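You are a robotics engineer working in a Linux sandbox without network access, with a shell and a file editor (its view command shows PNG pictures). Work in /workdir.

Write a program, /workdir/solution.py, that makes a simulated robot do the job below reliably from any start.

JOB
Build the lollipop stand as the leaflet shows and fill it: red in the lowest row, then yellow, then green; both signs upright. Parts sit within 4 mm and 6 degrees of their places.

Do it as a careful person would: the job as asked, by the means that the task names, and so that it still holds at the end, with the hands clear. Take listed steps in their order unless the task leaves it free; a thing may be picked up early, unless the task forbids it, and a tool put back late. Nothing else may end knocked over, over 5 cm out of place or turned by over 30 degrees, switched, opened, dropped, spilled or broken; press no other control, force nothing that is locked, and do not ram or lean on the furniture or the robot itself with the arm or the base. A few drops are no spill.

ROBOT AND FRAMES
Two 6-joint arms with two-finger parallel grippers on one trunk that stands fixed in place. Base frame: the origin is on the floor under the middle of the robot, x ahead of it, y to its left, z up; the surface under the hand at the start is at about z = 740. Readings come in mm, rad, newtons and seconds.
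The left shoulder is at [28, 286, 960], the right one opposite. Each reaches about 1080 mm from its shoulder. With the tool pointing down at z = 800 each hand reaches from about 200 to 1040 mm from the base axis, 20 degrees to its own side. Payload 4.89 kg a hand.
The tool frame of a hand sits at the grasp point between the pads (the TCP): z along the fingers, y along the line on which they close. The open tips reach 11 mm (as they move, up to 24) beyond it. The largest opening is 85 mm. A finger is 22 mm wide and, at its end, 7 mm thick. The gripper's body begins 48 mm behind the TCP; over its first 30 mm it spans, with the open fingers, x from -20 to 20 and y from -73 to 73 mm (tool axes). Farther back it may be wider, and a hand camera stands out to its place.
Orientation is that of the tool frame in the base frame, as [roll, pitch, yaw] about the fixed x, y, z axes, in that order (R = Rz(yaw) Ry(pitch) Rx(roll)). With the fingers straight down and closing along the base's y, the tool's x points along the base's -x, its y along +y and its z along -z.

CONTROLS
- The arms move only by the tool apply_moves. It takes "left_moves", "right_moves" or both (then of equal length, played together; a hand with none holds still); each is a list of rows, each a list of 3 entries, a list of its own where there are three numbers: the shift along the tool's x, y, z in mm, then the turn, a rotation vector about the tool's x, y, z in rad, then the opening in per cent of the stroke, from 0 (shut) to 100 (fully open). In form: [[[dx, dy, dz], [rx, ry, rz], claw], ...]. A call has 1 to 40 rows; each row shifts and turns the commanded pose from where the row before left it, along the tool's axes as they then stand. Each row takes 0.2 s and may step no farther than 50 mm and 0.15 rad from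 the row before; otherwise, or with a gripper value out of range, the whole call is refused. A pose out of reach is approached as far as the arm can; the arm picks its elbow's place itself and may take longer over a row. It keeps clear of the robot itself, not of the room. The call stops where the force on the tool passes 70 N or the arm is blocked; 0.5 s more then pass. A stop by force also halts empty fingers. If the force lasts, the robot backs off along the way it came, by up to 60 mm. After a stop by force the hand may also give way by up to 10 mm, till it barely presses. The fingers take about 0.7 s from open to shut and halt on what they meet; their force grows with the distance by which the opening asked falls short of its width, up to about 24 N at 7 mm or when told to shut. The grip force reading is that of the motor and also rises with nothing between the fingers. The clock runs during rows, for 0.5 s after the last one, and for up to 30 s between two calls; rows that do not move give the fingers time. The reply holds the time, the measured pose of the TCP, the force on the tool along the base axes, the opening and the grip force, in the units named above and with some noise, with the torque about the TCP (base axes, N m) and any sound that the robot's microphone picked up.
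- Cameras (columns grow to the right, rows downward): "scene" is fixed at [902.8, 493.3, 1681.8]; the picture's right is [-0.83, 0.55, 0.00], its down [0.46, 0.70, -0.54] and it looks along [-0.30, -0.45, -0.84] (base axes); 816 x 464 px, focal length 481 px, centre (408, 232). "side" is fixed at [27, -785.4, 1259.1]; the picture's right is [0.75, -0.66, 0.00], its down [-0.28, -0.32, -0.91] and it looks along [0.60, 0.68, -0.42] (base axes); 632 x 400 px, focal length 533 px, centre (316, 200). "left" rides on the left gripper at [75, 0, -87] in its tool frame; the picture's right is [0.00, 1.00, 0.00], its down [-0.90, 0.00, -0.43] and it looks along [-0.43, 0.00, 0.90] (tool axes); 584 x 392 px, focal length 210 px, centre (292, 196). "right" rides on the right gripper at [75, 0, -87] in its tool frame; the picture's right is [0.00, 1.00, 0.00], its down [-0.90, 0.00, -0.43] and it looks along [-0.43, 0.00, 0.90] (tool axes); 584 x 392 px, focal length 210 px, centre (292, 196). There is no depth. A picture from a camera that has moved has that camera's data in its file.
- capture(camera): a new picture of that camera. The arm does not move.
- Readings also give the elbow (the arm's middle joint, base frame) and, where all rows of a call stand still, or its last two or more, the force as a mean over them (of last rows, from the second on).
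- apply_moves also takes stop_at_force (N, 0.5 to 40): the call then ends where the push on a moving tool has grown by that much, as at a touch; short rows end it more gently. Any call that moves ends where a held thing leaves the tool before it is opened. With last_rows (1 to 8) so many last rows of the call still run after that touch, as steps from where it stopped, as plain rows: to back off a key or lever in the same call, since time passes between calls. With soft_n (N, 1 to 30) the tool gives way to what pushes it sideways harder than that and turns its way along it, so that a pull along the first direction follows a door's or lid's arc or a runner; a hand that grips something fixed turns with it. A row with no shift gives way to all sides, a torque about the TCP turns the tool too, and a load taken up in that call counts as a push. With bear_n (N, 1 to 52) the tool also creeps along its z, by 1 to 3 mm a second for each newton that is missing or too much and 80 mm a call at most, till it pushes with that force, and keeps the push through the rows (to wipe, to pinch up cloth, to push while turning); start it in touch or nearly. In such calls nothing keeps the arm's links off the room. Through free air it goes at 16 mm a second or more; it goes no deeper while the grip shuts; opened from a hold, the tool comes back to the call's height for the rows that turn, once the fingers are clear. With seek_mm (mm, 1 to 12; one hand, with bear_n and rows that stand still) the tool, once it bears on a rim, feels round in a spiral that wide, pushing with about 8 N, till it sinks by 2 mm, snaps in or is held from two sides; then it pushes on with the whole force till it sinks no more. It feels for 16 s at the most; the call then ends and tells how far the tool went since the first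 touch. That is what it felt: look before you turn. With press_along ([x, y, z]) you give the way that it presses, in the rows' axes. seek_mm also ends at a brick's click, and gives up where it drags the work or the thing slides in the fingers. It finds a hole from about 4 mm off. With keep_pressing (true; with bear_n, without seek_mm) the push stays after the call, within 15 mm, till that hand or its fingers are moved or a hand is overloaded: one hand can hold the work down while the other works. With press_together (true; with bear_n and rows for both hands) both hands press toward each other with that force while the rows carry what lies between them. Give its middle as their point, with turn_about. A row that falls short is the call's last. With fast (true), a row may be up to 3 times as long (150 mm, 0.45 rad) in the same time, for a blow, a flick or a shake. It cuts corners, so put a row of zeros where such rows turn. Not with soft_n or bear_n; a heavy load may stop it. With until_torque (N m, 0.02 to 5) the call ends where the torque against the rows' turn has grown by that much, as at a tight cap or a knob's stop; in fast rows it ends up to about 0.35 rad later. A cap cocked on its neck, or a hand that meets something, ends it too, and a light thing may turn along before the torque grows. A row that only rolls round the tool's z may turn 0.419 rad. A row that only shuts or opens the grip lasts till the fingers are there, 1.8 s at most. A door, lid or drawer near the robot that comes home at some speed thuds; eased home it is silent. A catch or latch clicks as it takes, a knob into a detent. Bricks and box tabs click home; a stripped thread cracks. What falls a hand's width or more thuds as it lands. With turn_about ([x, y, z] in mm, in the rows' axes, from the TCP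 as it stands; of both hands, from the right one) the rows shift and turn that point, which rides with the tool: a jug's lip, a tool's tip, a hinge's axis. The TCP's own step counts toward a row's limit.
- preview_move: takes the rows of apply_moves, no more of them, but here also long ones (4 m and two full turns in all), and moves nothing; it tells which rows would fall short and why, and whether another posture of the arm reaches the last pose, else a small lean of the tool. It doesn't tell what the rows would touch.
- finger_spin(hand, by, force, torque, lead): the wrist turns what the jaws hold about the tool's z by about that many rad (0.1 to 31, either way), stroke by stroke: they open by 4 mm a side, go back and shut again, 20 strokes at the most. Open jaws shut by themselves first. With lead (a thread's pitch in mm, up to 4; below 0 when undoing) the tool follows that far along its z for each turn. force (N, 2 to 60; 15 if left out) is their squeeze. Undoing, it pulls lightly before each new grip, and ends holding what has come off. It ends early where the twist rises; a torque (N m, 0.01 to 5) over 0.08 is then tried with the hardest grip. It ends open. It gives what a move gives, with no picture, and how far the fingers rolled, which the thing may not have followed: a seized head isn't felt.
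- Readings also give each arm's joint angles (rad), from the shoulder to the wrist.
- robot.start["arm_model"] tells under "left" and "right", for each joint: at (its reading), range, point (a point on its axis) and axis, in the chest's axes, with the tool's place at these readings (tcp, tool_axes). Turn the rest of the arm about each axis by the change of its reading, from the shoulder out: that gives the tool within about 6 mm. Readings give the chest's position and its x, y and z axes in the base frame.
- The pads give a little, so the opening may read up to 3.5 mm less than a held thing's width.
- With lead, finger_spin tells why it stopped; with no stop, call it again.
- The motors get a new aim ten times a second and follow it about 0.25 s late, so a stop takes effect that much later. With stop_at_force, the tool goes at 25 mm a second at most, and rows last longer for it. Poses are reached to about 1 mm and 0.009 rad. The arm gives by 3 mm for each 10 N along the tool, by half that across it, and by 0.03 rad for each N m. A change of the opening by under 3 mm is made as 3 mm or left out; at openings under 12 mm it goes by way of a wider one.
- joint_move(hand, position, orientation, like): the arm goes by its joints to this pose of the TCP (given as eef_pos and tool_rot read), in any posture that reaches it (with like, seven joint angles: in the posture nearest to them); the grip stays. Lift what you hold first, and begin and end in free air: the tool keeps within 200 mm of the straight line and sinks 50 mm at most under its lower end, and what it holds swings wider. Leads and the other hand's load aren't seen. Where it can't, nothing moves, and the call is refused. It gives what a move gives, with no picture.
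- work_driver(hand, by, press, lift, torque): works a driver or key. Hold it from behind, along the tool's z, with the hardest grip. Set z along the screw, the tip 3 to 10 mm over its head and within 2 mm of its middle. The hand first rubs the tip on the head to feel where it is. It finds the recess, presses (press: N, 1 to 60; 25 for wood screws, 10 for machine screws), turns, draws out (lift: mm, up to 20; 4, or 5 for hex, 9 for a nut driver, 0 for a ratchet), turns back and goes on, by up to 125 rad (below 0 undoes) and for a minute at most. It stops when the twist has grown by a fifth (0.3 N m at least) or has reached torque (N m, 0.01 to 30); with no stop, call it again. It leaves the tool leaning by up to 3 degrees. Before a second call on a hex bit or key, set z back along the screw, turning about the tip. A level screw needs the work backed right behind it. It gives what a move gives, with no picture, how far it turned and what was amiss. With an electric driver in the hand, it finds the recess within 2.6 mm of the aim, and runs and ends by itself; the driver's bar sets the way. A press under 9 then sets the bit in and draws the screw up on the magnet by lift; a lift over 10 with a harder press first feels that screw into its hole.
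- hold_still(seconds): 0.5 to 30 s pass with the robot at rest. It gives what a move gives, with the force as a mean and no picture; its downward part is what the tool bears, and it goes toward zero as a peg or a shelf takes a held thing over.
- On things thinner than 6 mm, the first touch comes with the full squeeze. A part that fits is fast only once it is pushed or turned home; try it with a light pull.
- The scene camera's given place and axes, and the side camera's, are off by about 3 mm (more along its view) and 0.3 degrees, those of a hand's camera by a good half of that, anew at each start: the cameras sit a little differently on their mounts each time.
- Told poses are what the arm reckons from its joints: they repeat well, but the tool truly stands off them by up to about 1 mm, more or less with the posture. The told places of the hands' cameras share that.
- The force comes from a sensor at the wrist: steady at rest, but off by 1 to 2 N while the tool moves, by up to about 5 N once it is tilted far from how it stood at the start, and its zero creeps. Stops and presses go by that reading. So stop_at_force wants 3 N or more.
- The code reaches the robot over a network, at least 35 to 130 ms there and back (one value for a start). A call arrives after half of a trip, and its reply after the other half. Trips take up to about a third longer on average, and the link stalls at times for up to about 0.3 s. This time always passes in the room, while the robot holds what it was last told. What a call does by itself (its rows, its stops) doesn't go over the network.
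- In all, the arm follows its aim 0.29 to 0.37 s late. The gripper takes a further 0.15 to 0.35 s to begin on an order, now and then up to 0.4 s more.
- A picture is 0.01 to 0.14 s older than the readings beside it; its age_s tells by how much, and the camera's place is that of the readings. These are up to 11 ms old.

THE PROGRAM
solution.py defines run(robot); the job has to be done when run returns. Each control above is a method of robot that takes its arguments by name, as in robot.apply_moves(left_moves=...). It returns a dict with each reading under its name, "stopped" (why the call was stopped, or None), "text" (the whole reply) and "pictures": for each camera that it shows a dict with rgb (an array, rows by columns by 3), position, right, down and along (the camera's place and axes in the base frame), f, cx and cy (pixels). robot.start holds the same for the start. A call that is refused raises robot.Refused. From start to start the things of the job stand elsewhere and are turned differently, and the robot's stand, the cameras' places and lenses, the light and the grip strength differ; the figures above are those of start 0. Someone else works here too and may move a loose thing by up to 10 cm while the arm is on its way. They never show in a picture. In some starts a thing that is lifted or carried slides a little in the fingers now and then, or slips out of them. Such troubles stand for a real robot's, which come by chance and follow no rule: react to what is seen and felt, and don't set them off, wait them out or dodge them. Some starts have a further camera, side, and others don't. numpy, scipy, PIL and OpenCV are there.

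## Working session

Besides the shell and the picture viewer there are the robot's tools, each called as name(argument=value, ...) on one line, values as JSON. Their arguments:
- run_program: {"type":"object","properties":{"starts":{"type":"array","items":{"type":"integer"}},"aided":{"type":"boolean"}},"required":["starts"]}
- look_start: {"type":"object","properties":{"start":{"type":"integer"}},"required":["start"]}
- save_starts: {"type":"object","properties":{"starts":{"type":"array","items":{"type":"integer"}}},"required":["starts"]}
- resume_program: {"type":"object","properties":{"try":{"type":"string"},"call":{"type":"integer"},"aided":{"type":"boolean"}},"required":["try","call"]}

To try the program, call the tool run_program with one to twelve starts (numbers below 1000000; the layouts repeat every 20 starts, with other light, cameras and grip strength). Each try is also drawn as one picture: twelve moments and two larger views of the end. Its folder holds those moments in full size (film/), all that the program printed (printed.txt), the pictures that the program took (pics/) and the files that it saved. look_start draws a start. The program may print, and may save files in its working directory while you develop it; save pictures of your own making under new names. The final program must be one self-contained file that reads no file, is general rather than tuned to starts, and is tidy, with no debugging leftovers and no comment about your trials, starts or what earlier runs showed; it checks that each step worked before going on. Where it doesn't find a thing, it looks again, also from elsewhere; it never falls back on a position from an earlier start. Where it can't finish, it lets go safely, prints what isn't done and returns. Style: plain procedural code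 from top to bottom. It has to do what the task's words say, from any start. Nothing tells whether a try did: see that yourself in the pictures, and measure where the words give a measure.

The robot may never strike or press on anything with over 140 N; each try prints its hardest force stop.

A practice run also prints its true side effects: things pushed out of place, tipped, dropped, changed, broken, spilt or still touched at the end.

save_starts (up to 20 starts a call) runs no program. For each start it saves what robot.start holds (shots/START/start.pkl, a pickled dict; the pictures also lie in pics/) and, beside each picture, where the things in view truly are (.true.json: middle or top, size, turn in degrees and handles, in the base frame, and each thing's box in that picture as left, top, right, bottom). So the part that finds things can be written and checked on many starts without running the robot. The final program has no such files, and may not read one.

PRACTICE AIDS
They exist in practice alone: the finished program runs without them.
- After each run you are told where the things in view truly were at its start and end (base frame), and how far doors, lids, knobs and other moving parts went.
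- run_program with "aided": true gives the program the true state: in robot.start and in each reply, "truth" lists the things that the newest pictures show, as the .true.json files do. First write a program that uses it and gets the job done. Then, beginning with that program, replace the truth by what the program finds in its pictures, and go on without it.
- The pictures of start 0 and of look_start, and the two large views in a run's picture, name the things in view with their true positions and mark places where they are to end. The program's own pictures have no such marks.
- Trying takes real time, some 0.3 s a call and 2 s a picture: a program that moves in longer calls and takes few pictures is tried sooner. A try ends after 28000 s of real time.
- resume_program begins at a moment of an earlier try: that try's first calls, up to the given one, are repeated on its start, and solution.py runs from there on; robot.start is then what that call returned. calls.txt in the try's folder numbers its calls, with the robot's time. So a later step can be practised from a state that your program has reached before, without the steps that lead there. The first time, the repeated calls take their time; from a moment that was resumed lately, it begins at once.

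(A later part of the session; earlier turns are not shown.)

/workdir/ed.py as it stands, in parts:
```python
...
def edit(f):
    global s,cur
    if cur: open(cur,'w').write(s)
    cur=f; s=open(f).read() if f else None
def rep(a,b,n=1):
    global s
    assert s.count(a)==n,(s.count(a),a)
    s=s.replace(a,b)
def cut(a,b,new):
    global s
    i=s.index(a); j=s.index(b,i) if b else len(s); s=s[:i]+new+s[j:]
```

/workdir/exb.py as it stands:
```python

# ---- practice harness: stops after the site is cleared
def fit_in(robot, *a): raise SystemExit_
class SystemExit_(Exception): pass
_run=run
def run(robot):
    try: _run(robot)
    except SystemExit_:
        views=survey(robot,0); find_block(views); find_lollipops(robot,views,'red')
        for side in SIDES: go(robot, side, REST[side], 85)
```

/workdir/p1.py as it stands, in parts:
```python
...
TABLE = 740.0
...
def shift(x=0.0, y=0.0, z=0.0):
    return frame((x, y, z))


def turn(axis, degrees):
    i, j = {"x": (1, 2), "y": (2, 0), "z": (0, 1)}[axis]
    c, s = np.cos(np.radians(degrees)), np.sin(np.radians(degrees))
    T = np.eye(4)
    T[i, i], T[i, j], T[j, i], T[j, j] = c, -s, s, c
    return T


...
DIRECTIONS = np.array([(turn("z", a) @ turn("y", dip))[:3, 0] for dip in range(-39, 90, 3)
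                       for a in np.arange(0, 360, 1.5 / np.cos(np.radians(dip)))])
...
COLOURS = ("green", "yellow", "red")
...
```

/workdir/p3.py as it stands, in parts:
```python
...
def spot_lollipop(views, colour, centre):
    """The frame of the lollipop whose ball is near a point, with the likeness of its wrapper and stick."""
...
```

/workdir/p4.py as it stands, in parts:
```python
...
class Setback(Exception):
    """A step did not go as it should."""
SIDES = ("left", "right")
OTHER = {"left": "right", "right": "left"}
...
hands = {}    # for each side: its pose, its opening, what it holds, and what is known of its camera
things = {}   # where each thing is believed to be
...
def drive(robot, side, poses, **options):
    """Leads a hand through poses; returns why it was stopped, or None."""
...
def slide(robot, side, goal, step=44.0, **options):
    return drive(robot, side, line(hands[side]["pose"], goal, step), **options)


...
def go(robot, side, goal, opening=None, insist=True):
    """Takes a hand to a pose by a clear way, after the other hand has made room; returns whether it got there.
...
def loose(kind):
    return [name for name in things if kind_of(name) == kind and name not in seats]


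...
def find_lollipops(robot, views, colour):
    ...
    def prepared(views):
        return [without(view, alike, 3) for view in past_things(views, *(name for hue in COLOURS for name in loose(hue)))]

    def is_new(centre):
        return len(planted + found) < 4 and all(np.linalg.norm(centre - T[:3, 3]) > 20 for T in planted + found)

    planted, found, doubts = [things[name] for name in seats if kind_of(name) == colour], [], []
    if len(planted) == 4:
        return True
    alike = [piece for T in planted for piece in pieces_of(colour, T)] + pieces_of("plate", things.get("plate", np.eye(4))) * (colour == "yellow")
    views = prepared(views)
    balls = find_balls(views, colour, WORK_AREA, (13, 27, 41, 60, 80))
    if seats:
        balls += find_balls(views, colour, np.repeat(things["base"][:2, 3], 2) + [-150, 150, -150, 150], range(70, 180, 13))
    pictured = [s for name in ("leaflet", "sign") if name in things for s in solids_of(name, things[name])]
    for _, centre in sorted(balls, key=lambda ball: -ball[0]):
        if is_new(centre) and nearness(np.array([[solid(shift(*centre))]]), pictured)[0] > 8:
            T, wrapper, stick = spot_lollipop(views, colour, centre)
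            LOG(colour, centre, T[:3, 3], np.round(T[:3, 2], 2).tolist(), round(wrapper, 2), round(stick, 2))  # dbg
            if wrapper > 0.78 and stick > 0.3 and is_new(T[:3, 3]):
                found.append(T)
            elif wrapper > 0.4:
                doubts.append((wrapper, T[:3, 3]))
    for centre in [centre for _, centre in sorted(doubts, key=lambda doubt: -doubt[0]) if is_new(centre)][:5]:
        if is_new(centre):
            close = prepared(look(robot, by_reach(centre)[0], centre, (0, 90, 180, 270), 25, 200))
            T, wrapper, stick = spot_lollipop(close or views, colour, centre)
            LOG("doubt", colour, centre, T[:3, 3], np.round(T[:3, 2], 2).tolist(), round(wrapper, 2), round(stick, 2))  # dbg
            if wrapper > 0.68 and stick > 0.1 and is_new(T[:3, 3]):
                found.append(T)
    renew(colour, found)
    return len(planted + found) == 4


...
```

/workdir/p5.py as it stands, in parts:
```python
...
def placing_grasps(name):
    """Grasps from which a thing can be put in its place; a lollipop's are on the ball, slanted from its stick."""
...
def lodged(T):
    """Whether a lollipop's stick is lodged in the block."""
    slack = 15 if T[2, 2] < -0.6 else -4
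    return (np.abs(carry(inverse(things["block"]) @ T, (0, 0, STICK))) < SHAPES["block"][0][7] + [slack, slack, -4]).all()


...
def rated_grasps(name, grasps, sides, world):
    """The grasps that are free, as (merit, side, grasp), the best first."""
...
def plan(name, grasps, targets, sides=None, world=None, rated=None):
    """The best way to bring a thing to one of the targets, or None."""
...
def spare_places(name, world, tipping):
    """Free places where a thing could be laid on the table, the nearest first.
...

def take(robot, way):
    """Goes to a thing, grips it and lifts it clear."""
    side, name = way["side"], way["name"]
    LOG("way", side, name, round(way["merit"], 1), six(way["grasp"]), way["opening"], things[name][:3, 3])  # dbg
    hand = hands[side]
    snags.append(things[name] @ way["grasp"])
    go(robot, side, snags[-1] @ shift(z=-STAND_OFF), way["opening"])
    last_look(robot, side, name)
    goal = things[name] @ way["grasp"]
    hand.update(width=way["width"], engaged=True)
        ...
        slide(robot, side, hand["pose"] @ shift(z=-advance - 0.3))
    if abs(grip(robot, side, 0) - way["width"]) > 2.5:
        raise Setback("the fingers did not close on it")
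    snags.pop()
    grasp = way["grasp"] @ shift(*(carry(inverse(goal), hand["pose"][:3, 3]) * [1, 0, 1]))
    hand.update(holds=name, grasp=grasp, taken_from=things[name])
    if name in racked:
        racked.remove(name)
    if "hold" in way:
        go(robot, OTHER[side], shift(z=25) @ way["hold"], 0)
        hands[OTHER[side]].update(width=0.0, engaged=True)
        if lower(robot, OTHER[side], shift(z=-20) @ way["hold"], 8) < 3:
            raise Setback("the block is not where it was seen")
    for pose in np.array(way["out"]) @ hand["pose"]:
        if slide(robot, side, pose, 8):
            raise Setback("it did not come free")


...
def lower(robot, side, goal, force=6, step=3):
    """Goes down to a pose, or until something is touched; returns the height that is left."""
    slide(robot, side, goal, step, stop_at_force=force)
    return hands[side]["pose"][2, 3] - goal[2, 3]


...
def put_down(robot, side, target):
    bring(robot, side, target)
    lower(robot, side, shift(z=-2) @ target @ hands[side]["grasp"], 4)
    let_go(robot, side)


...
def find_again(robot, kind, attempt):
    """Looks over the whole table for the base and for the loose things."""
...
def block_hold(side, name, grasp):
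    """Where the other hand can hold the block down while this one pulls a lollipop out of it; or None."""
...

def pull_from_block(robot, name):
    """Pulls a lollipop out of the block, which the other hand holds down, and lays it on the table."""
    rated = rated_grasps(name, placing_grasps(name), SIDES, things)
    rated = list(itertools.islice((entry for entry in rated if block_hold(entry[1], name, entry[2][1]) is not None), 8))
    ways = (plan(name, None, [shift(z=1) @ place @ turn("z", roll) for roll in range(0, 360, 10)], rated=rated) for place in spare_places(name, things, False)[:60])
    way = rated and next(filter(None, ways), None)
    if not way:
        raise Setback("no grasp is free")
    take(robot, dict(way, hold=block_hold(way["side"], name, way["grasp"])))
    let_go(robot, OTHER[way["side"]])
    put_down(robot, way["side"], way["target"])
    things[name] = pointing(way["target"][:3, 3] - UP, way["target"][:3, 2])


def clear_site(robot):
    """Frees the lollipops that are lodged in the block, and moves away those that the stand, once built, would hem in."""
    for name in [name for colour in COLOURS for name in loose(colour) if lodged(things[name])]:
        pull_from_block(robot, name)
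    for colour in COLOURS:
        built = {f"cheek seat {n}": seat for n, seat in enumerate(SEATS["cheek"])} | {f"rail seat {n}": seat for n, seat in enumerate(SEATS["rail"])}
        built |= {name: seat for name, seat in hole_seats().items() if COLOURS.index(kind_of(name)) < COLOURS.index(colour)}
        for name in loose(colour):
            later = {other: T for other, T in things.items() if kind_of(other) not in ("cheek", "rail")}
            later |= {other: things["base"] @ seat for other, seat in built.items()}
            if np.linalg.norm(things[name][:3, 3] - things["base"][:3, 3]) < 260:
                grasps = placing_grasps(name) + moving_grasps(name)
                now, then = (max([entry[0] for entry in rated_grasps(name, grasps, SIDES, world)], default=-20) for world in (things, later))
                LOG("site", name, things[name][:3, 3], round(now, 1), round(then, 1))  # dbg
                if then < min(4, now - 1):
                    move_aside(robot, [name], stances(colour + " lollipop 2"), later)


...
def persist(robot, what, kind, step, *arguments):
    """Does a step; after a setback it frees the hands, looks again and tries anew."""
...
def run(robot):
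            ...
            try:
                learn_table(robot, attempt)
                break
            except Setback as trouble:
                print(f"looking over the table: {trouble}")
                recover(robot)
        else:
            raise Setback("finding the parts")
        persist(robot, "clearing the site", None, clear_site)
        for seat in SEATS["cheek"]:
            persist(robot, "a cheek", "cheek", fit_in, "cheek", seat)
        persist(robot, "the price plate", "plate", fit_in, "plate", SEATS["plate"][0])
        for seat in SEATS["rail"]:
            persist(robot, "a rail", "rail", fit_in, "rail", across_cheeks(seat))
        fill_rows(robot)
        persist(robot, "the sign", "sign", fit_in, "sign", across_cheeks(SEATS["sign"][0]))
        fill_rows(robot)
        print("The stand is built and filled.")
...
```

View /workdir/runs/041_start17/film.png

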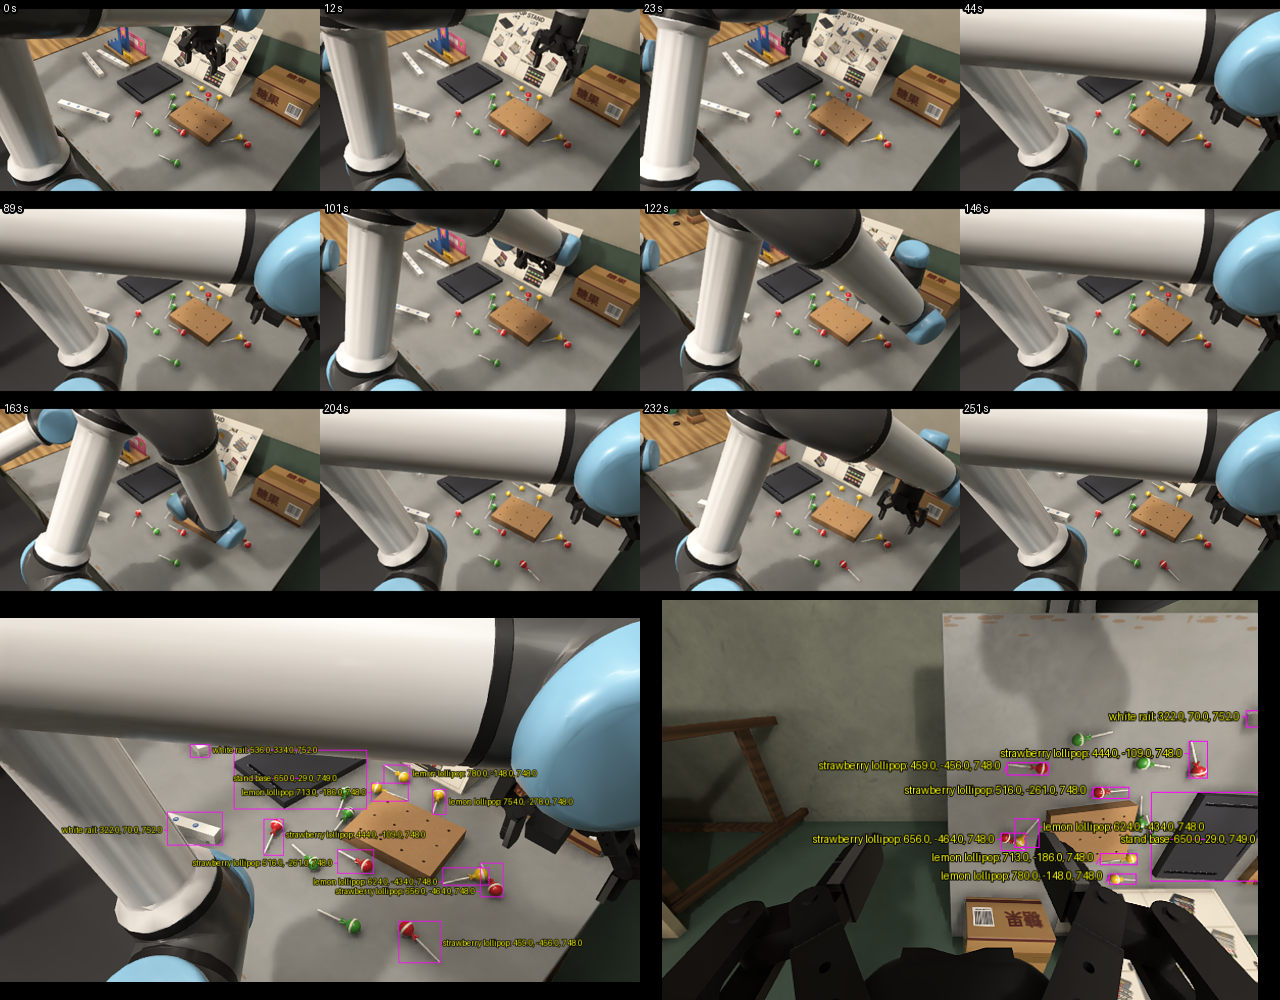

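```bash
cd /workdir && python3 - <<'EOF'
exec(open('ed.py').read())
edit('p5.py')
rep('''    if "hold" in way:
        go(robot, OTHER[side], shift(z=25) @ way["hold"], 0)
        hands[OTHER[side]].update(width=0.0, engaged=True)
        if lower(robot, OTHER[side], shift(z=-20) @ way["hold"], 8) < 3:
            raise Setback("the block is not where it was seen")
''','''    if "hold" in way:
        hold_down(robot, OTHER[side], way["hold"])
''')
rep('''def take(robot, way):
''','''def hold_down(robot, side, pose):
    """Sets the shut fingers on the block and leaves them pressing there."""
    hand = hands[side]
    go(robot, side, shift(z=25) @ pose, 0)
    hand.update(width=0.0, engaged=True)
    if lower(robot, side, shift(z=-20) @ pose) < 3:
        raise Setback("the block is not where it was seen")
    drive(robot, side, [hand["pose"]] * 8, bear_n=20, press_along=(-hand["pose"][2, :3]).tolist(), keep_pressing=True)


def take(robot, way):
''')
cut('def pull_from_block(robot, name):','''        built = {f"cheek seat''','''def pull_from_block(robot):
    """Pulls each lodged lollipop out of the block, which the other hand holds down, and lays it on the table."""
    for _ in range(6):
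        name = next((name for colour in COLOURS for name in loose(colour) if lodged(things[name])), None)
        if name is None:
            return
        rated = rated_grasps(name, placing_grasps(name), SIDES, things)
        rated = list(itertools.islice((entry for entry in rated if block_hold(entry[1], name, entry[2][1]) is not None), 8))
        places = spare_places(name, things, False)[:60] if rated else ()
        ways = (plan(name, None, [shift(z=1) @ place @ turn("z", roll) for roll in range(0, 360, 10)], rated=rated) for place in places)
        way = next(filter(None, ways), None)
        if way is None:
            raise Setback("no grasp is free")
        side, holder = way["side"], hands[OTHER[way["side"]]]
        take(robot, dict(way, hold=block_hold(side, name, way["grasp"])))
        slide(robot, OTHER[side], shift(z=25) @ holder["pose"], 8)
        holder["engaged"] = False
        put_down(robot, side, way["target"])
        find_again(robot, None, 0)
    raise Setback("one does not come out of the block")


def clear_site(robot):
    """Moves away the lollipops that the stand, once built, would hem in."""
    for colour in COLOURS:
''')
rep('''        persist(robot, "clearing the site", None, clear_site)
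''','''        persist(robot, "freeing the lollipops", None, pull_from_block)
        persist(robot, "clearing the site", None, clear_site)
''')
edit('p4.py')
rep('if wrapper > 0.68 and stick > 0.1 and is_new','if wrapper > (0.68 if stick > 0.1 else 0.85) and is_new')
edit(None)
EOF
grep -n -A26 "^def pull_from_block" p5.py | tail -8; grep -n -A5 "^def clear_site" p5.py; ./build.sh p1.py p2.py p3.py dbg.py p4.py p5.py exb.py
```

```text
603-    raise Setback("one does not come out of the block")
604-
605-
606-def clear_site(robot):
607-    """Moves away the lollipops that the stand, once built, would hem in."""
608-    for colour in COLOURS:
609-        built = {f"cheek seat {n}": seat for n, seat in enumerate(SEATS["cheek"])} | {f"rail seat {n}": seat for n, seat in enumerate(SEATS["rail"])}
610-        built |= {name: seat for name, seat in hole_seats().items() if COLOURS.index(kind_of(name)) < COLOURS.index(colour)}
606:def clear_site(robot):
607-    """Moves away the lollipops that the stand, once built, would hem in."""
608-    for colour in COLOURS:
609-        built = {f"cheek seat {n}": seat for n, seat in enumerate(SEATS["cheek"])} | {f"rail seat {n}": seat for n, seat in enumerate(SEATS["rail"])}
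610-        built |= {name: seat for name, seat in hole_seats().items() if COLOURS.index(kind_of(name)) < COLOURS.index(colour)}
611-        for name in loose(colour):
```

run_program(starts=[37,57], aided=true)

```text
start 37: the program ran to its end; ended at 133 s after 62 calls; force stops 0; side effects: none; picture: runs/042_start37/film.png
truly, at the start (base frame, mm): stand base middle [650.0, 29.0, 749.0], turned 176.0 degrees; stepped cheek middle [749.0, 361.0, 826.0], turned -95.0 degrees; stepped cheek middle [703.0, 366.0, 826.0], turned -95.0 degrees; price plate middle [692.0, 241.0, 767.0], turned -95.0 degrees; pink sign middle [789.0, 318.0, 793.0], turned -95.0 degrees; white rail middle [536.0, 334.0, 752.0], turned -102.0 degrees; strawberry lollipop middle [444.0, -109.0, 748.0], turned 121.0 degrees; strawberry lollipop middle [656.0, -463.0, 748.0], turned -42.0 degrees; strawberry lollipop middle [516.0, -261.0, 748.0], turned -1.0 degrees; strawberry lollipop middle [685.0, -269.0, 790.0], turned -109.0 degrees; white rail middle [322.0, 70.0, 752.0], turned 113.0 degrees; lemon lollipop middle [713.0, -186.0, 748.0], turned -155.0 degrees; lemon lollipop middle [780.0, -147.0, 748.0], turned -15.0 degrees; lemon lollipop middle [625.0, -433.0, 748.0], turned -117.0 degrees; lemon lollipop middle [754.0, -278.0, 748.0], turned 115.0 degrees; white rail middle [634.0, 300.0, 752.0], turned -86.0 degrees
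truly, at the end (base frame, mm): stand base middle [650.0, 29.0, 749.0], turned 176.0 degrees; stepped cheek middle [749.0, 361.0, 826.0], turned -95.0 degrees; stepped cheek middle [703.0, 366.0, 826.0], turned -95.0 degrees; price plate middle [692.0, 241.0, 767.0], turned -95.0 degrees; pink sign middle [789.0, 318.0, 793.0], turned -95.0 degrees; white rail middle [536.0, 334.0, 752.0], turned -102.0 degrees; strawberry lollipop middle [444.0, -109.0, 748.0], turned 121.0 degrees; strawberry lollipop middle [656.0, -463.0, 748.0], turned -42.0 degrees; strawberry lollipop middle [516.0, -261.0, 748.0], turned -1.0 degrees; strawberry lollipop middle [685.0, -269.0, 790.0], turned -109.0 degrees; white rail middle [322.0, 70.0, 752.0], turned 113.0 degrees; lemon lollipop middle [713.0, -186.0, 748.0], turned -155.0 degrees; lemon lollipop middle [780.0, -147.0, 748.0], turned -15.0 degrees; lemon lollipop middle [625.0, -433.0, 748.0], turned -117.0 degrees; lemon lollipop middle [754.0, -278.0, 748.0], turned 115.0 degrees; white rail middle [634.0, 300.0, 752.0], turned -86.0 degrees

start 57: the program ran to its end; ended at 320 s after 128 calls; force stops 1, the hardest at 70 N; side effects: none; picture: runs/042_start57/film.png
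truly, at the start (base frame, mm): stand base middle [650.0, 29.0, 749.0], turned 176.0 degrees; stepped cheek middle [749.0, 361.0, 826.0], turned -95.0 degrees; stepped cheek middle [703.0, 365.0, 826.0], turned -95.0 degrees; price plate middle [692.0, 241.0, 767.0], turned -95.0 degrees; pink sign middle [789.0, 317.0, 793.0], turned -95.0 degrees; white rail middle [536.0, 334.0, 752.0], turned -102.0 degrees; strawberry lollipop middle [444.0, -109.0, 748.0], turned 121.0 degrees; strawberry lollipop middle [656.0, -464.0, 748.0], turned -42.0 degrees; strawberry lollipop middle [516.0, -261.0, 748.0], turned -1.0 degrees; strawberry lollipop middle [685.0, -269.0, 790.0], turned -109.0 degrees; white rail middle [322.0, 70.0, 752.0], turned 113.0 degrees; lemon lollipop middle [713.0, -186.0, 748.0], turned -155.0 degrees; lemon lollipop middle [780.0, -148.0, 748.0], turned -15.0 degrees; lemon lollipop middle [624.0, -434.0, 748.0], turned -117.0 degrees; lemon lollipop middle [754.0, -278.0, 748.0], turned 115.0 degrees; white rail middle [634.0, 300.0, 752.0], turned -86.0 degrees
truly, at the end (base frame, mm): stand base middle [650.0, 29.0, 749.0], turned 176.0 degrees; stepped cheek middle [749.0, 361.0, 826.0], turned -95.0 degrees; stepped cheek middle [703.0, 365.0, 826.0], turned -95.0 degrees; price plate middle [692.0, 241.0, 767.0], turned -95.0 degrees; pink sign middle [789.0, 317.0, 793.0], turned -95.0 degrees; white rail middle [536.0, 334.0, 752.0], turned -102.0 degrees; strawberry lollipop middle [444.0, -109.0, 748.0], turned 121.0 degrees; strawberry lollipop middle [656.0, -464.0, 748.0], turned -42.0 degrees; strawberry lollipop middle [516.0, -261.0, 748.0], turned -1.0 degrees; strawberry lollipop middle [463.0, -453.0, 748.0],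 turned 171.0 degrees; white rail middle [322.0, 70.0, 752.0], turned 113.0 degrees; lemon lollipop middle [713.0, -186.0, 748.0], turned -155.0 degrees; lemon lollipop middle [780.0, -148.0, 748.0], turned -15.0 degrees; lemon lollipop middle [624.0, -434.0, 748.0], turned -117.0 degrees; lemon lollipop middle [754.0, -278.0, 748.0], turned 115.0 degrees; white rail middle [634.0, 300.0, 752.0], turned -86.0 degrees
```

```bash
cd /workdir && grep "^red\|^doubt\|^block" runs/042_start37/log.txt | cut -c1-150 | head -12; echo; grep -n -A30 "^way" runs/042_start57/log.txt | cut -c1-230 | head -70; grep "^red \[ 68\|^doubt\|^block\|!!!" runs/042_start57/log.txt | cut -c1-150; grep -n -B1 -A48 "^def stick_scores" p3.py;  grep -n -A22 "^def spot_lollipop" p3.py
```

```text
block 0.83 [ 612. -296.  740.    0.    0.    0.]
red [472.5 -95.  753. ] [470.1 -95.2 752.5] [-0.88, -0.47, -0.12] 0.93 0.81
red [ 685.  -272.5  820. ] [ 684.7 -268.9  822.3] [0.0, 0.72, 0.69] 0.78 0.3
red [ 517.5 -287.5  753. ] [ 517.  -291.8  752.5] [-0.02, 0.99, -0.12] 0.88 0.67
red [ 637.5 -487.5  753. ] [ 637.5 -486.8  752.5] [0.63, 0.76, -0.14] 0.81 0.43
block 0.93 [ 612. -296.  740.    0.    0.    0.]
red [ 685. -270.  820.] [ 685.4 -269.   822.2] [-0.01, -0.02, -1.0] 0.92 0.15
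red [ 517.5 -290.   753. ] [ 517.6 -291.1  752.5] [-0.02, 0.99, -0.13] 0.89 0.55
red [ 640. -485.  753.] [ 638.  -486.6  752.5] [0.64, 0.76, -0.14] 0.9 0.48
red [470. -95. 753.] [470.9 -94.7 752.5] [-0.87, -0.47, -0.13] 0.89 0.81
red [ 515. -270.  767.] [ 517.6 -291.1  752.5] [-0.02, 0.99, -0.13] 0.89 0.55
red [ 642.5 -465.   767. ] [ 638.  -486.6  752.5] [0.64, 0.76, -0.14] 0.9 0.48

84:way left red 3 6.6 [ 11.1  -6.4 -10.1 -10.7 -40.  -28.7] 40 [ 684.  -268.4  821.4]
85-   .55 r t139 n13  at[ 399.6 -599.6 1101.2] err[ 0.4  0.4 -1.2  0.1  0.3  0.1] F[-0.1, 0.0, 0.1] gap85.1  
86-   .56 r t140 n1  at[ 400.2 -600.2 1100.3] err[-0.2 -0.2 -0.3 -0.1 -0.   0.1] F[0.1, 0.1, -0.5] gap85.1  
87-   .57 l t142 n1  at[ 400.4  600.7 1100.3] err[0. 0. 0. 0. 0. 0.] F[-0.1, 0.3, -0.3] gap40.0  
88-   .58 l t147 n21  at[ 714.7 -218.6  884.5] err[ 3.3  1.6  0.2  0.2 -0.1 -0.4] F[0.3, 0.2, -0.4] gap40.0  
89-   .59 l t148 n1  at[ 712.3 -220.   886.9] err[-0.1  0.4 -0.2 -0.1  0.2  0.1] F[0.6, 0.5, -0.3] gap40.0  
90-   #60 picture 22 last_look<take
91-pre 0.94 0.38 [ 1.6 -0.5  0.1  0.7  0.  -0. ] truth[-2.6  1.8  2.3]t0
92-   .61 l t150 n1 {'stop_at_force': 8} at[ 705.1 -232.2  867.9] err[-0.3 -0.6 -0.5 -0.1  0.1  0.1] F[0.4, 0.4, -0.1] gap40.0  
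93-   .62 l t152 n6 {'stop_at_force': 8} at[ 691.6 -257.6  831.5] err[-0.2  0.7  0.9  0.2 -0.5 -0. ] F[0.6, 0.6, -0.2] gap40.0  
94-   .63 l t154 n1  at[ 691.8 -257.3  831.8] err[ 0.1  0.  -0.5  0.   0.   0. ] F[0.4, -3.1, 0.1] gap24.8  
95-   .64 r t156 n1  at[ 400.7 -599.7 1100.2] err[ 0.1 -0.  -0.   0.   0.   0. ] F[0.1, 0.0, 0.5] gap0.0  
96-   .65 r t159 n11  at[ 638.8 -299.3  819.2] err[-0.2  0.4  0.1 -0.1  0.2  0.2] F[0.1, -0.6, 2.2] gap0.0  
97-   .66 r t162 n15 {'stop_at_force': 6} at[ 638.5 -300.   795.3] err[ -8.6  -0.  -19.2   0.5  -0.5  -0.2] F[-0.3, -0.1, 2.4] gap0.0 stopped in row 12 (right hand): the force on the tool changed by as much as was asked; the comma
98-   .67 r t163 n8 {'bear_n': 20, 'keep_pressing': True} at[ 639.4 -299.4  794.3] err[-0.5  0.1  1.4 -0.3 -0.1  0.2] F[1.5, -0.1, 4.6] gap0.0 stopped in row 4 (right hand): the force on the tool passed its limit at 70 N (the read
99-   .68 l t165 n6  at[ 687.5 -259.1  875.3] err[ 0.5  0.1 -0.1 -0.1 -0.1 -0.1] F[0.6, 0.1, -0.9] gap24.5  
100-   .69 l t169 n14  at[ 687.2 -259.9  985.7] err[-0.4  0.3  0.2  0.  -0.1  0.3] F[0.6, 0.4, -0.6] gap24.5  
101-   .70 r t170 n4  at[ 639.  -299.2  818.9] err[ 0.1 -0.1  0.2  0.   0.   0. ] F[1.0, 0.1, 1.2] gap0.0  
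102-   .71 r t173 n11  at[ 400.3 -600.  1099.6] err[-0.3  0.   0.4 -0.  -0.3  0. ] F[0.6, 0.1, 0.2] gap0.0  
103-   .72 r t175 n1  at[ 400.3 -600.  1099.8] err[-0.   0.  -0.2  0.1  0.2 -0. ] F[0.5, 0.1, 0.1] gap84.8  
104-   .73 l t182 n30  at[ 459.2 -406.2  812.4] err[-0.3 -0.7 -0.5  0.2 -0.3 -0. ] F[-0.2, 1.2, -1.3] gap24.5  
105-   .74 l t186 n16 {'stop_at_force': 4} at[ 459.1 -406.5  773.1] err[ 4.9 -0.5 -6.2 -0.2  0.  -0.2] F[-0.1, 0.4, -0.1] gap24.5 stopped in row 16 (left hand): the force on the tool changed by as much as was asked; the commanded 
106-   .75 l t187 n1  at[ 459.1 -406.4  773. ] err[-0.1 -0.   0.   0.   0.   0. ] F[-0.4, 0.6, -1.5] gap32.8  
107-   .76 l t189 n6  at[ 450.9 -361.8  826.2] err[0.1 0.6 0.1 0.  0.  0. ] F[-0.4, 1.0, -1.7] gap32.8  
108-   .77 l t193 n16  at[ 560.9  260.  1059.6] err[-1.   0.   0.2  0.3 -0.1 -0.2] F[0.5, 0.1, -0.3] gap32.8  
109-   .78 l t195 n1  at[ 560.9  259.9 1059.6] err[ 0.  -0.1  0.  -0.3  0.   0.3] F[0.1, 0.1, -0.2] gap85.1  
110-   #79 picture 23 survey<find_again
111-   .80 l t196 n5  at[ 739.9  259.8 1060.8] err[ 0.1 -0.2 -0.8  0.   0.   0.2] F[-0.1, 0.4, -0.9] gap85.1  
112-   #81 picture 24 survey<find_again
113-   .82 l t200 n11  at[ 397.6  599.  1099. ] err[ 2.4 -1.   1.   0.3 -0.2 -0.3] F[0.4, 0.1, -0.5] gap85.1  
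114-   .83 l t200 n1  at[ 400.7  600.6 1100.2] err[-0.7  0.6 -0.2 -0.3  0.3  0.2] F[-0.2, 0.8, -0.7] gap85.1  
block 0.83 [ 612. -292.  740.    0.    0.  176.]
red [ 685.  -272.5  820. ] [ 684.9 -273.1  819. ] [-0.02, 0.78, 0.62] 0.8 0.12
doubt red [ 684.9 -273.1  819. ] [ 684.  -268.4  821.4] [0.05, 0.02, -1.0] 0.97 0.21
doubt red [ 639.1 -484.   754.7] [ 636.3 -485.5  752.5] [0.63, 0.76, -0.13] 0.94 0.82
block 0.93 [ 612. -304.  740.    0.    0.    8.]
doubt red [ 639.9 -484.6  751.2] [ 636.5 -485.6  752.5] [0.63, 0.77, -0.13] 0.95 0.83
block 0.93 [ 612. -304.  740.    0.    0.    8.]
doubt red [ 639.6 -485.2  750. ] [ 636.6 -485.6  752.5] [0.63, 0.77, -0.13] 0.95 0.81
434-
435:def stick_scores(views, colour, centre, directions):
436-    """How much the pictures look like a wrapper and a stick leaving a ball in each direction."""
437-    points = centre + directions[:, None] * np.array([17, 21, 30, 36, 42, 48, 54, 60, 66, 69, 77, 81])[:, None]
438-    total, count = 0, 0.01
439-    for view in views:
440-        pixels, seen = sighted(view, points)
441-        white = np.minimum(sample(channel(view, "thin"), pixels) / 50, 1)
442-        value = np.hstack([sample(channel(view, "is " + colour), pixels[:, :2]), white[:, 2:10], -0.5 * white[:, 10:]])
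443-        total, count = total + seen * value, count + seen
444-    return (total / count).sum(1) / 10
445-
446-
447-def drawn_lollipop(view, pixels, T, blur):
448-    """How much of each pixel the coloured wrapper and the stick of a lollipop cover."""
449-    camera = inverse(T) @ view["at"]
450-    eye, rays = camera[:3, 3], unit(np.c_[(pixels - view["centre"]) / view["f"], np.ones(len(pixels))] @ camera[:3, :3].T)
451-    softness = blur * np.linalg.norm(eye) / view["f"]
452-
453-    def inside(margin):
454-        return 0.5 + 0.5 * np.tanh(margin / softness)
455-
456-    misses = [np.linalg.norm(np.cross(rays, eye - UP * z), axis=1) for z, _ in WRAPPER]
457-    wrapper = inside(np.max([radius - miss for miss, (_, radius) in zip(misses, WRAPPER)], axis=0))
458-    hit = eye[2] - rays[:, 2] * (rays @ eye + np.sqrt(np.maximum(BALL ** 2 - misses[0] ** 2, 0)))
459-    band = (inside(2.2 - hit) - inside(-2.2 - hit)) * inside(BALL + 1 - misses[0])
460-    nearest = eye - rays * (rays[:, :2] @ eye[:2] / (rays[:, :2] ** 2).sum(1))[:, None]
461-    aside = np.linalg.norm(nearest[:, :2], axis=1)
462-    stick = (inside(STICK_RADIUS - aside) - inside(-STICK_RADIUS - aside)) * inside(STICK - nearest[:, 2]) * inside(nearest[:, 2] - 25)
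463-    return wrapper * (1 - band), stick
464-
465-
466-def fit_lollipop(views, colour, T, spread, tip_height=None):
467-    """Moves a lollipop until its drawing is like the pictures; returns it and the likeness of wrapper and stick."""
468-    spread, x, likeness = np.array([*spread, 0.0]), np.zeros(6), [0.0, 0.0]
469-
470-    def moved(x):
471-        return shift(*(x * spread)[:3]) @ T @ nudge([0, 0, 0, *(x * spread)[3:]])
472-
473-    def compared(x):
474-        for view, pixels, part, seen in patches:
475-            drawn = drawn_lollipop(view, pixels, moved(x), blur)[part]
476-            gain = max(drawn @ seen / (drawn @ drawn + 1e-6), 0.5)
477-            yield part, drawn, seen / gain
478-
479-    def misses(x):
480-        resting = [] if tip_height is None else [0.5 * (carry(moved(x), UP * STICK)[2] - tip_height)]
481-        return np.concatenate([drawn - seen for _, drawn, seen in compared(x)] + [0.3 * x, resting])
482-
483-    for blur, margin in ((1.6, 5.0), (1.1, 3.0)):
528:def spot_lollipop(views, colour, centre):
529-    """The frame of the lollipop whose ball is near a point, with the likeness of its wrapper and stick."""
530-    T = shift(*centre)
531-    for spread in ([4, 4, 6, 10, 10], [2, 2, 3, 5, 5]):
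532-        tip_heights = max(T[2, 3] - TABLE, BALL) + STICK * DIRECTIONS[:, 2]
533-        directions, tip_heights = DIRECTIONS[tip_heights > -2], tip_heights[tip_heights > -2]
534-        scores = stick_scores(views, colour, T[:3, 3], directions) + 0.08 * (np.abs(tip_heights - STICK_RADIUS) < 2)
535-        T, *likeness = fit_lollipop(views, colour, pointing(T[:3, 3], directions[np.argmax(scores)]), spread)
536-    if T[2, 3] < TABLE + BALL + 4 and carry(T, UP * STICK)[2] < TABLE + 7:
537-        return fit_lollipop(views, colour, pointing([*T[:2, 3], TABLE + BALL], T[:3, 2]), [2, 2, 0, 3, 3], TABLE + STICK_RADIUS)
538-    return T, *likeness
```

```bash
cd /workdir && python3 - <<'EOF'
exec(open('ed.py').read())
edit('p5.py')
rep('''    drive(robot, side, [hand["pose"]] * 8, bear_n=20, press_along=(-hand["pose"][2, :3]).tolist(), keep_pressing=True)
''','''    slide(robot, side, shift(z=-3) @ hand["pose"], 0.4)
''')
edit('p3.py')
rep('''def spot_lollipop(views, colour, centre):
    """The frame of the lollipop whose ball is near a point, with the likeness of its wrapper and stick."""''','''def spot_lollipop(views, colour, centre, highest_rest):
    """The frame of the lollipop whose ball is near a point, with the likeness of its wrapper and stick.

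    A ball that is too high to rest on anything stands on its stick.
    """''')
rep('''        directions, tip_heights = DIRECTIONS[tip_heights > -2], tip_heights[tip_heights > -2]
''','''        possible = (tip_heights > -2) & ((T[2, 3] < TABLE + highest_rest) | (tip_heights < max(tip_heights.min() + 5, 26)))
        directions, tip_heights = DIRECTIONS[possible], tip_heights[possible]
''')
edit('p4.py')
rep('''    views = prepared(views)
    balls =''','''    views, highest_rest = prepared(views), 200 if seats else 55
    balls =''')
rep('spot_lollipop(views, colour, centre)','spot_lollipop(views, colour, centre, highest_rest)')
rep('spot_lollipop(close or views, colour, centre)','spot_lollipop(close or views, colour, centre, highest_rest)')
edit(None)
EOF
grep -n "spot_lollipop" p*.py; ./build.sh p1.py p2.py p3.py dbg.py p4.py p5.py exb.py
```

```text
p3.py:528:def spot_lollipop(views, colour, centre, highest_rest):
p4.py:359:            T, wrapper, stick = spot_lollipop(views, colour, centre, highest_rest)
p4.py:368:            T, wrapper, stick = spot_lollipop(close or views, colour, centre, highest_rest)
```

run_program(starts=[37,77], aided=true)

```text
start 37: the program ran to its end; ended at 532 s after 224 calls; force stops 1, the hardest at 70 N; side effects: none; picture: runs/043_start37/film.png
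truly, at the start (base frame, mm): stand base middle [650.0, 29.0, 749.0], turned 176.0 degrees; stepped cheek middle [749.0, 361.0, 826.0], turned -95.0 degrees; stepped cheek middle [703.0, 366.0, 826.0], turned -95.0 degrees; price plate middle [692.0, 241.0, 767.0], turned -95.0 degrees; pink sign middle [789.0, 318.0, 793.0], turned -95.0 degrees; white rail middle [536.0, 334.0, 752.0], turned -102.0 degrees; strawberry lollipop middle [444.0, -109.0, 748.0], turned 121.0 degrees; strawberry lollipop middle [656.0, -463.0, 748.0], turned -42.0 degrees; strawberry lollipop middle [516.0, -261.0, 748.0], turned -1.0 degrees; strawberry lollipop middle [685.0, -269.0, 790.0], turned -109.0 degrees; white rail middle [322.0, 70.0, 752.0], turned 113.0 degrees; lemon lollipop middle [713.0, -186.0, 748.0], turned -155.0 degrees; lemon lollipop middle [780.0, -147.0, 748.0], turned -15.0 degrees; lemon lollipop middle [625.0, -433.0, 748.0], turned -117.0 degrees; lemon lollipop middle [754.0, -278.0, 748.0], turned 115.0 degrees; white rail middle [634.0, 300.0, 752.0], turned -86.0 degrees
truly, at the end (base frame, mm): stand base middle [650.0, 29.0, 749.0], turned 176.0 degrees; stepped cheek middle [749.0, 361.0, 826.0], turned -95.0 degrees; stepped cheek middle [703.0, 366.0, 826.0], turned -95.0 degrees; price plate middle [692.0, 241.0, 767.0], turned -95.0 degrees; pink sign middle [789.0, 318.0, 793.0], turned -95.0 degrees; white rail middle [536.0, 334.0, 752.0], turned -102.0 degrees; strawberry lollipop middle [444.0, -109.0, 748.0], turned 121.0 degrees; strawberry lollipop middle [665.0, -496.0, 748.0], turned -90.0 degrees; strawberry lollipop middle [516.0, -261.0, 748.0], turned -2.0 degrees; strawberry lollipop middle [679.0, -245.0, 767.0],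 turned -5.0 degrees; white rail middle [322.0, 70.0, 752.0], turned 113.0 degrees; lemon lollipop middle [713.0, -186.0, 748.0], turned -155.0 degrees; lemon lollipop middle [780.0, -147.0, 748.0], turned -15.0 degrees; lemon lollipop middle [626.0, -465.0, 748.0], turned -109.0 degrees; lemon lollipop middle [741.0, -241.0, 748.0], turned -28.0 degrees; white rail middle [634.0, 300.0, 752.0], turned -86.0 degrees
freeing the lollipops: the arm did not get there (stopped in row 11 (left hand): the held thing left the tool; the commanded pose is now the measured one)
It could not be put back: it slipped out of the fingers
freeing the lollipops: it did not come free
freeing the lollipops: no grasp is free
freeing the lollipops: no grasp is free
freeing the lollipops: no grasp is free
freeing the lollipops: no grasp is free
freeing the lollipops: no grasp is free
freeing the lollipops: no grasp is free
Not done: freeing the lollipops, and the steps after it.

start 77: the program ran to its end; ended at 371 s after 157 calls; force stops 0; side effects: none; picture: runs/043_start77/film.png
truly, at the start (base frame, mm): stand base middle [650.0, 29.0, 749.0], turned 176.0 degrees; stepped cheek middle [749.0, 361.0, 826.0], turned -95.0 degrees; stepped cheek middle [703.0, 365.0, 826.0], turned -95.0 degrees; price plate middle [692.0, 241.0, 767.0], turned -95.0 degrees; pink sign middle [789.0, 317.0, 793.0], turned -95.0 degrees; white rail middle [536.0, 334.0, 752.0], turned -102.0 degrees; strawberry lollipop middle [444.0, -109.0, 748.0], turned 121.0 degrees; strawberry lollipop middle [656.0, -464.0, 748.0], turned -42.0 degrees; strawberry lollipop middle [516.0, -261.0, 748.0], turned -1.0 degrees; strawberry lollipop middle [685.0, -269.0, 790.0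], turned -109.0 degrees; white rail middle [322.0, 70.0, 752.0], turned 113.0 degrees; lemon lollipop middle [713.0, -186.0, 748.0], turned -155.0 degrees; lemon lollipop middle [780.0, -148.0, 748.0], turned -15.0 degrees; lemon lollipop middle [624.0, -434.0, 748.0], turned -117.0 degrees; lemon lollipop middle [754.0, -278.0, 748.0], turned 115.0 degrees; white rail middle [634.0, 300.0, 752.0], turned -86.0 degrees
truly, at the end (base frame, mm): stand base middle [650.0, 29.0, 749.0], turned 176.0 degrees; stepped cheek middle [749.0, 361.0, 826.0], turned -95.0 degrees; stepped cheek middle [703.0, 365.0, 826.0], turned -95.0 degrees; price plate middle [692.0, 241.0, 767.0], turned -95.0 degrees; pink sign middle [789.0, 317.0, 793.0], turned -95.0 degrees; white rail middle [536.0, 334.0, 752.0], turned -102.0 degrees; strawberry lollipop middle [444.0, -109.0, 748.0], turned 121.0 degrees; strawberry lollipop middle [657.0, -464.0, 748.0], turned -43.0 degrees; strawberry lollipop middle [515.0, -261.0, 748.0], turned -2.0 degrees; strawberry lollipop middle [544.0, -523.0, 748.0], turned 160.0 degrees; white rail middle [322.0, 70.0, 752.0], turned 113.0 degrees; lemon lollipop middle [713.0, -186.0, 748.0], turned -155.0 degrees; lemon lollipop middle [780.0, -148.0, 748.0], turned -15.0 degrees; lemon lollipop middle [619.0, -450.0, 748.0], turned -87.0 degrees; lemon lollipop middle [754.0, -278.0, 748.0], turned 115.0 degrees; white rail middle [634.0, 300.0, 752.0], turned -86.0 degrees
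freeing the lollipops: the arm did not get there (stopped in row 1 (left hand): the held thing left the tool; the commanded pose is now the measured one)
It could not be put back: it slipped out of the fingers
```

```bash
cd /workdir && for r in 043_start37 043_start77; do grep -A20 "^way" runs/$r/log.txt | cut -c1-170 | sed -n '1p;6,18p'; grep "^red \[ 68\|^doubt red \[ 68\|^block\|!!!" runs/$r/log.txt | cut -c1-150; done
```

```text
way left red 4 6.7 [ 11.1  -6.4 -10.1 -10.7 -40.  -28.7] 40 [ 685.7 -268.8  821.1]
   #52 picture 18 last_look<take
pre 0.94 0.47 [-0.1 -0.7 -0.  -0.5  0.   0. ] truth[-1.3  0.1  2.1]t0
   .53 l t126 n1 {'stop_at_force': 8} at[ 706.5 -231.8  866. ] err[ 0.  -0.1 -0.5 -0.3 -0.2 -0.1] F[0.9, -0.8, 0.0] gap40.5  
   .54 l t128 n6 {'stop_at_force': 8} at[ 691.9 -257.6  831. ] err[ 0.1  0.3  0.4  0.1 -0.1  0.2] F[1.1, -0.6, -0.4] gap40.5  
   .55 l t130 n1  at[ 691.9 -257.6  831.2] err[-0.1  0.  -0.2  0.3  0.4 -0.1] F[0.6, -1.0, -0.4] gap25.2  
   .56 r t132 n1  at[ 400.7 -600.3 1100.6] err[-0.2  0.1 -0.7  0.   0.   0. ] F[-0.2, 0.0, -0.1] gap0.0  
   .57 r t135 n11  at[ 638.  -300.4  818.5] err[ 1.4  0.8  0.1 -0.1  0.1  0. ] F[1.0, -1.0, -0.1] gap0.0 stopped in row 11 (left hand): the held thing left the tool; the 
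!!!!! freeing the lollipops the arm did not get there (stopped in row 11 (left hand): the held thing left the tool; the commanded pose is now the measured one)
   .58 l t137 n4 {'stop_at_force': 15} at[ 692.3 -257.6  856.6] err[ 0.   0.1 -0.3 -0.1  0.1  0. ] F[0.8, -1.1, -0.6] gap0.0  
   .59 l t138 n1  at[ 692.3 -257.7  856.6] err[-0.1  0.1  0.1  0.   0.   0. ] F[1.0, -1.0, -0.5] gap32.8  
   .60 l t140 n6  at[ 714.8 -218.8  910.4] err[-0.1 -0.2 -0.1  0.   0.   0. ] F[0.6, -1.2, -0.7] gap32.8  
   .61 r t143 n11  at[ 399.7 -598.9 1100. ] err[ 0.3  1.1  0.  -0.2 -0.3 -0.1] F[0.5, 0.2, -0.5] gap0.0  
   .62 r t144 n1  at[ 400.  -600.8 1100.3] err[ 0.  -0.8 -0.3  0.3  0.1 -0.1] F[0.5, -0.1, -0.2] gap0.0  
block 0.83 [ 612. -292.  740.    0.    0.    0.]
red [ 685.  -272.5  820. ] [ 684.8 -268.9  822.1] [0.02, -0.04, -1.0] 0.93 0.21
doubt red [ 684.8 -268.9  822.1] [ 685.7 -268.8  821.1] [0.02, 0.0, -1.0] 0.97 0.27
!!!!! freeing the lollipops the arm did not get there (stopped in row 11 (left hand): the held thing left the tool; the commanded pose is now the meas
block 0.83 [ 644. -364.  740.    0.    0.   52.]
!!!!! freeing the lollipops it did not come free
block 0.87 [ 720. -328.  740.    0.    0.   92.]
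red [ 682.5 -267.5  781. ] [ 681.5 -268.4  787.9] [-0.07, 0.78, -0.62] 0.9 0.66
!!!!! freeing the lollipops no grasp is free
block 0.8 [ 716. -328.  740.    0.    0.   92.]
red [ 685. -270.  781.] [ 681.4 -268.7  788.6] [-0.08, 0.8, -0.6] 0.9 0.63
!!!!! freeing the lollipops no grasp is free
block 0.85 [ 720. -328.  740.    0.    0.   92.]
red [ 682.5 -267.5  781. ] [ 681.6 -269.   787.5] [-0.06, 0.74, -0.67] 0.9 0.55
!!!!! freeing the lollipops no grasp is free
block 0.81 [ 716. -328.  740.    0.    0.   92.]
red [ 682.5 -270.   781. ] [ 681.5 -268.4  788.1] [-0.07, 0.79, -0.61] 0.92 0.73
!!!!! freeing the lollipops no grasp is free
block 0.88 [ 720. -328.  740.    0.    0.   92.]
red [ 682.5 -267.5  781. ] [ 681.6 -268.8  787.8] [-0.07, 0.77, -0.63] 0.91 0.61
!!!!! freeing the lollipops no grasp is free
block 0.81 [ 716. -328.  740.    0.    0.   92.]
red [ 685.  -267.5  781. ] [ 681.3 -268.4  788.3] [-0.08, 0.79, -0.6] 0.89 0.62
!!!!! freeing the lollipops no grasp is free
way left red 4 6.7 [ 11.1  -6.4 -10.1 -10.7 -40.  -28.7] 40 [ 684.7 -269.9  821.6]
   .52 l t123 n1  at[ 715.4 -219.9  885.2] err[ 0.1 -0.4 -0.4 -0.   0.3  0.3] F[0.6, 0.9, 0.0] gap39.6  
   #53 picture 18 last_look<take
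pre 0.94 0.52 [ 0.3 -1.8  0.  -1.6 -0.  -0. ] truth[0.2 0.4 2.6]t0
   .54 l t125 n1 {'stop_at_force': 8} at[ 705.2 -231.2  865.7] err[-0.3 -0.5 -0.2  0.   0.1 -0.3] F[0.6, 0.9, 0.3] gap39.6  
   .55 l t127 n6 {'stop_at_force': 8} at[ 691.2 -257.   831.3] err[ 0.5  0.4  0.   0.1 -0.3 -0.2] F[0.8, 0.7, 0.5] gap39.6  
   .56 l t129 n1  at[ 690.7 -256.7  831.4] err[-0.1 -0.6 -0.1  0.2 -0.1  0. ] F[-0.9, -1.1, -0.1] gap25.2  
   .57 r t131 n1  at[ 400.3 -600.6 1100.5] err[-0.1 -0.1  0.3  0.   0.   0. ] F[-0.3, 0.1, 0.6] gap0.0  
   .58 r t134 n11  at[ 639.1 -301.7  817.6] err[ 1.  -0.5  1.4  0.3  0.5 -0.1] F[-0.6, -0.5, 1.6] gap0.0  
   .59 r t134 n1  at[ 639.1 -302.   819.5] err[ 0.3 -0.8 -0.4  0.1 -0.2  0.1] F[-0.6, -1.0, 1.4] gap0.0 stopped in row 1 (left hand): the held thing left the tool; the co
!!!!! freeing the lollipops the arm did not get there (stopped in row 1 (left hand): the held thing left the tool; the commanded pose is now the measured one)
   .60 l t136 n4 {'stop_at_force': 15} at[ 691.2 -257.3  857.4] err[-0.1  0.1 -0.4  0.   0.   0. ] F[0.5, 0.7, -0.3] gap0.0  
   .61 l t138 n1  at[ 691.2 -257.3  857.5] err[-0.1  0.  -0.1  0.   0.   0. ] F[0.5, 0.7, -0.3] gap32.9  
   .62 l t140 n6  at[ 715.  -216.8  910.1] err[ 0.   0.1 -0.5 -0.1  0.  -0.1] F[0.6, 0.7, -0.2] gap32.9  
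block 0.83 [ 612. -296.  740.    0.    0.    0.]
red [ 685.  -272.5  820. ] [ 684.5 -269.7  821.5] [-0.02, -0.04, -1.0] 0.92 0.13
doubt red [ 684.5 -269.7  821.5] [ 684.7 -269.9  821.6] [0.0, 0.01, -1.0] 0.97 0.23
!!!!! freeing the lollipops the arm did not get there (stopped in row 1 (left hand): the held thing left the tool; the commanded pose is now the measu
block 0.85 [ 620. -328.  740.    0.    0.   16.]
block 0.9 [ 608. -328.  740.    0.    0.    8.]
block 0.9 [ 608. -328.  740.    0.    0.    8.]
```

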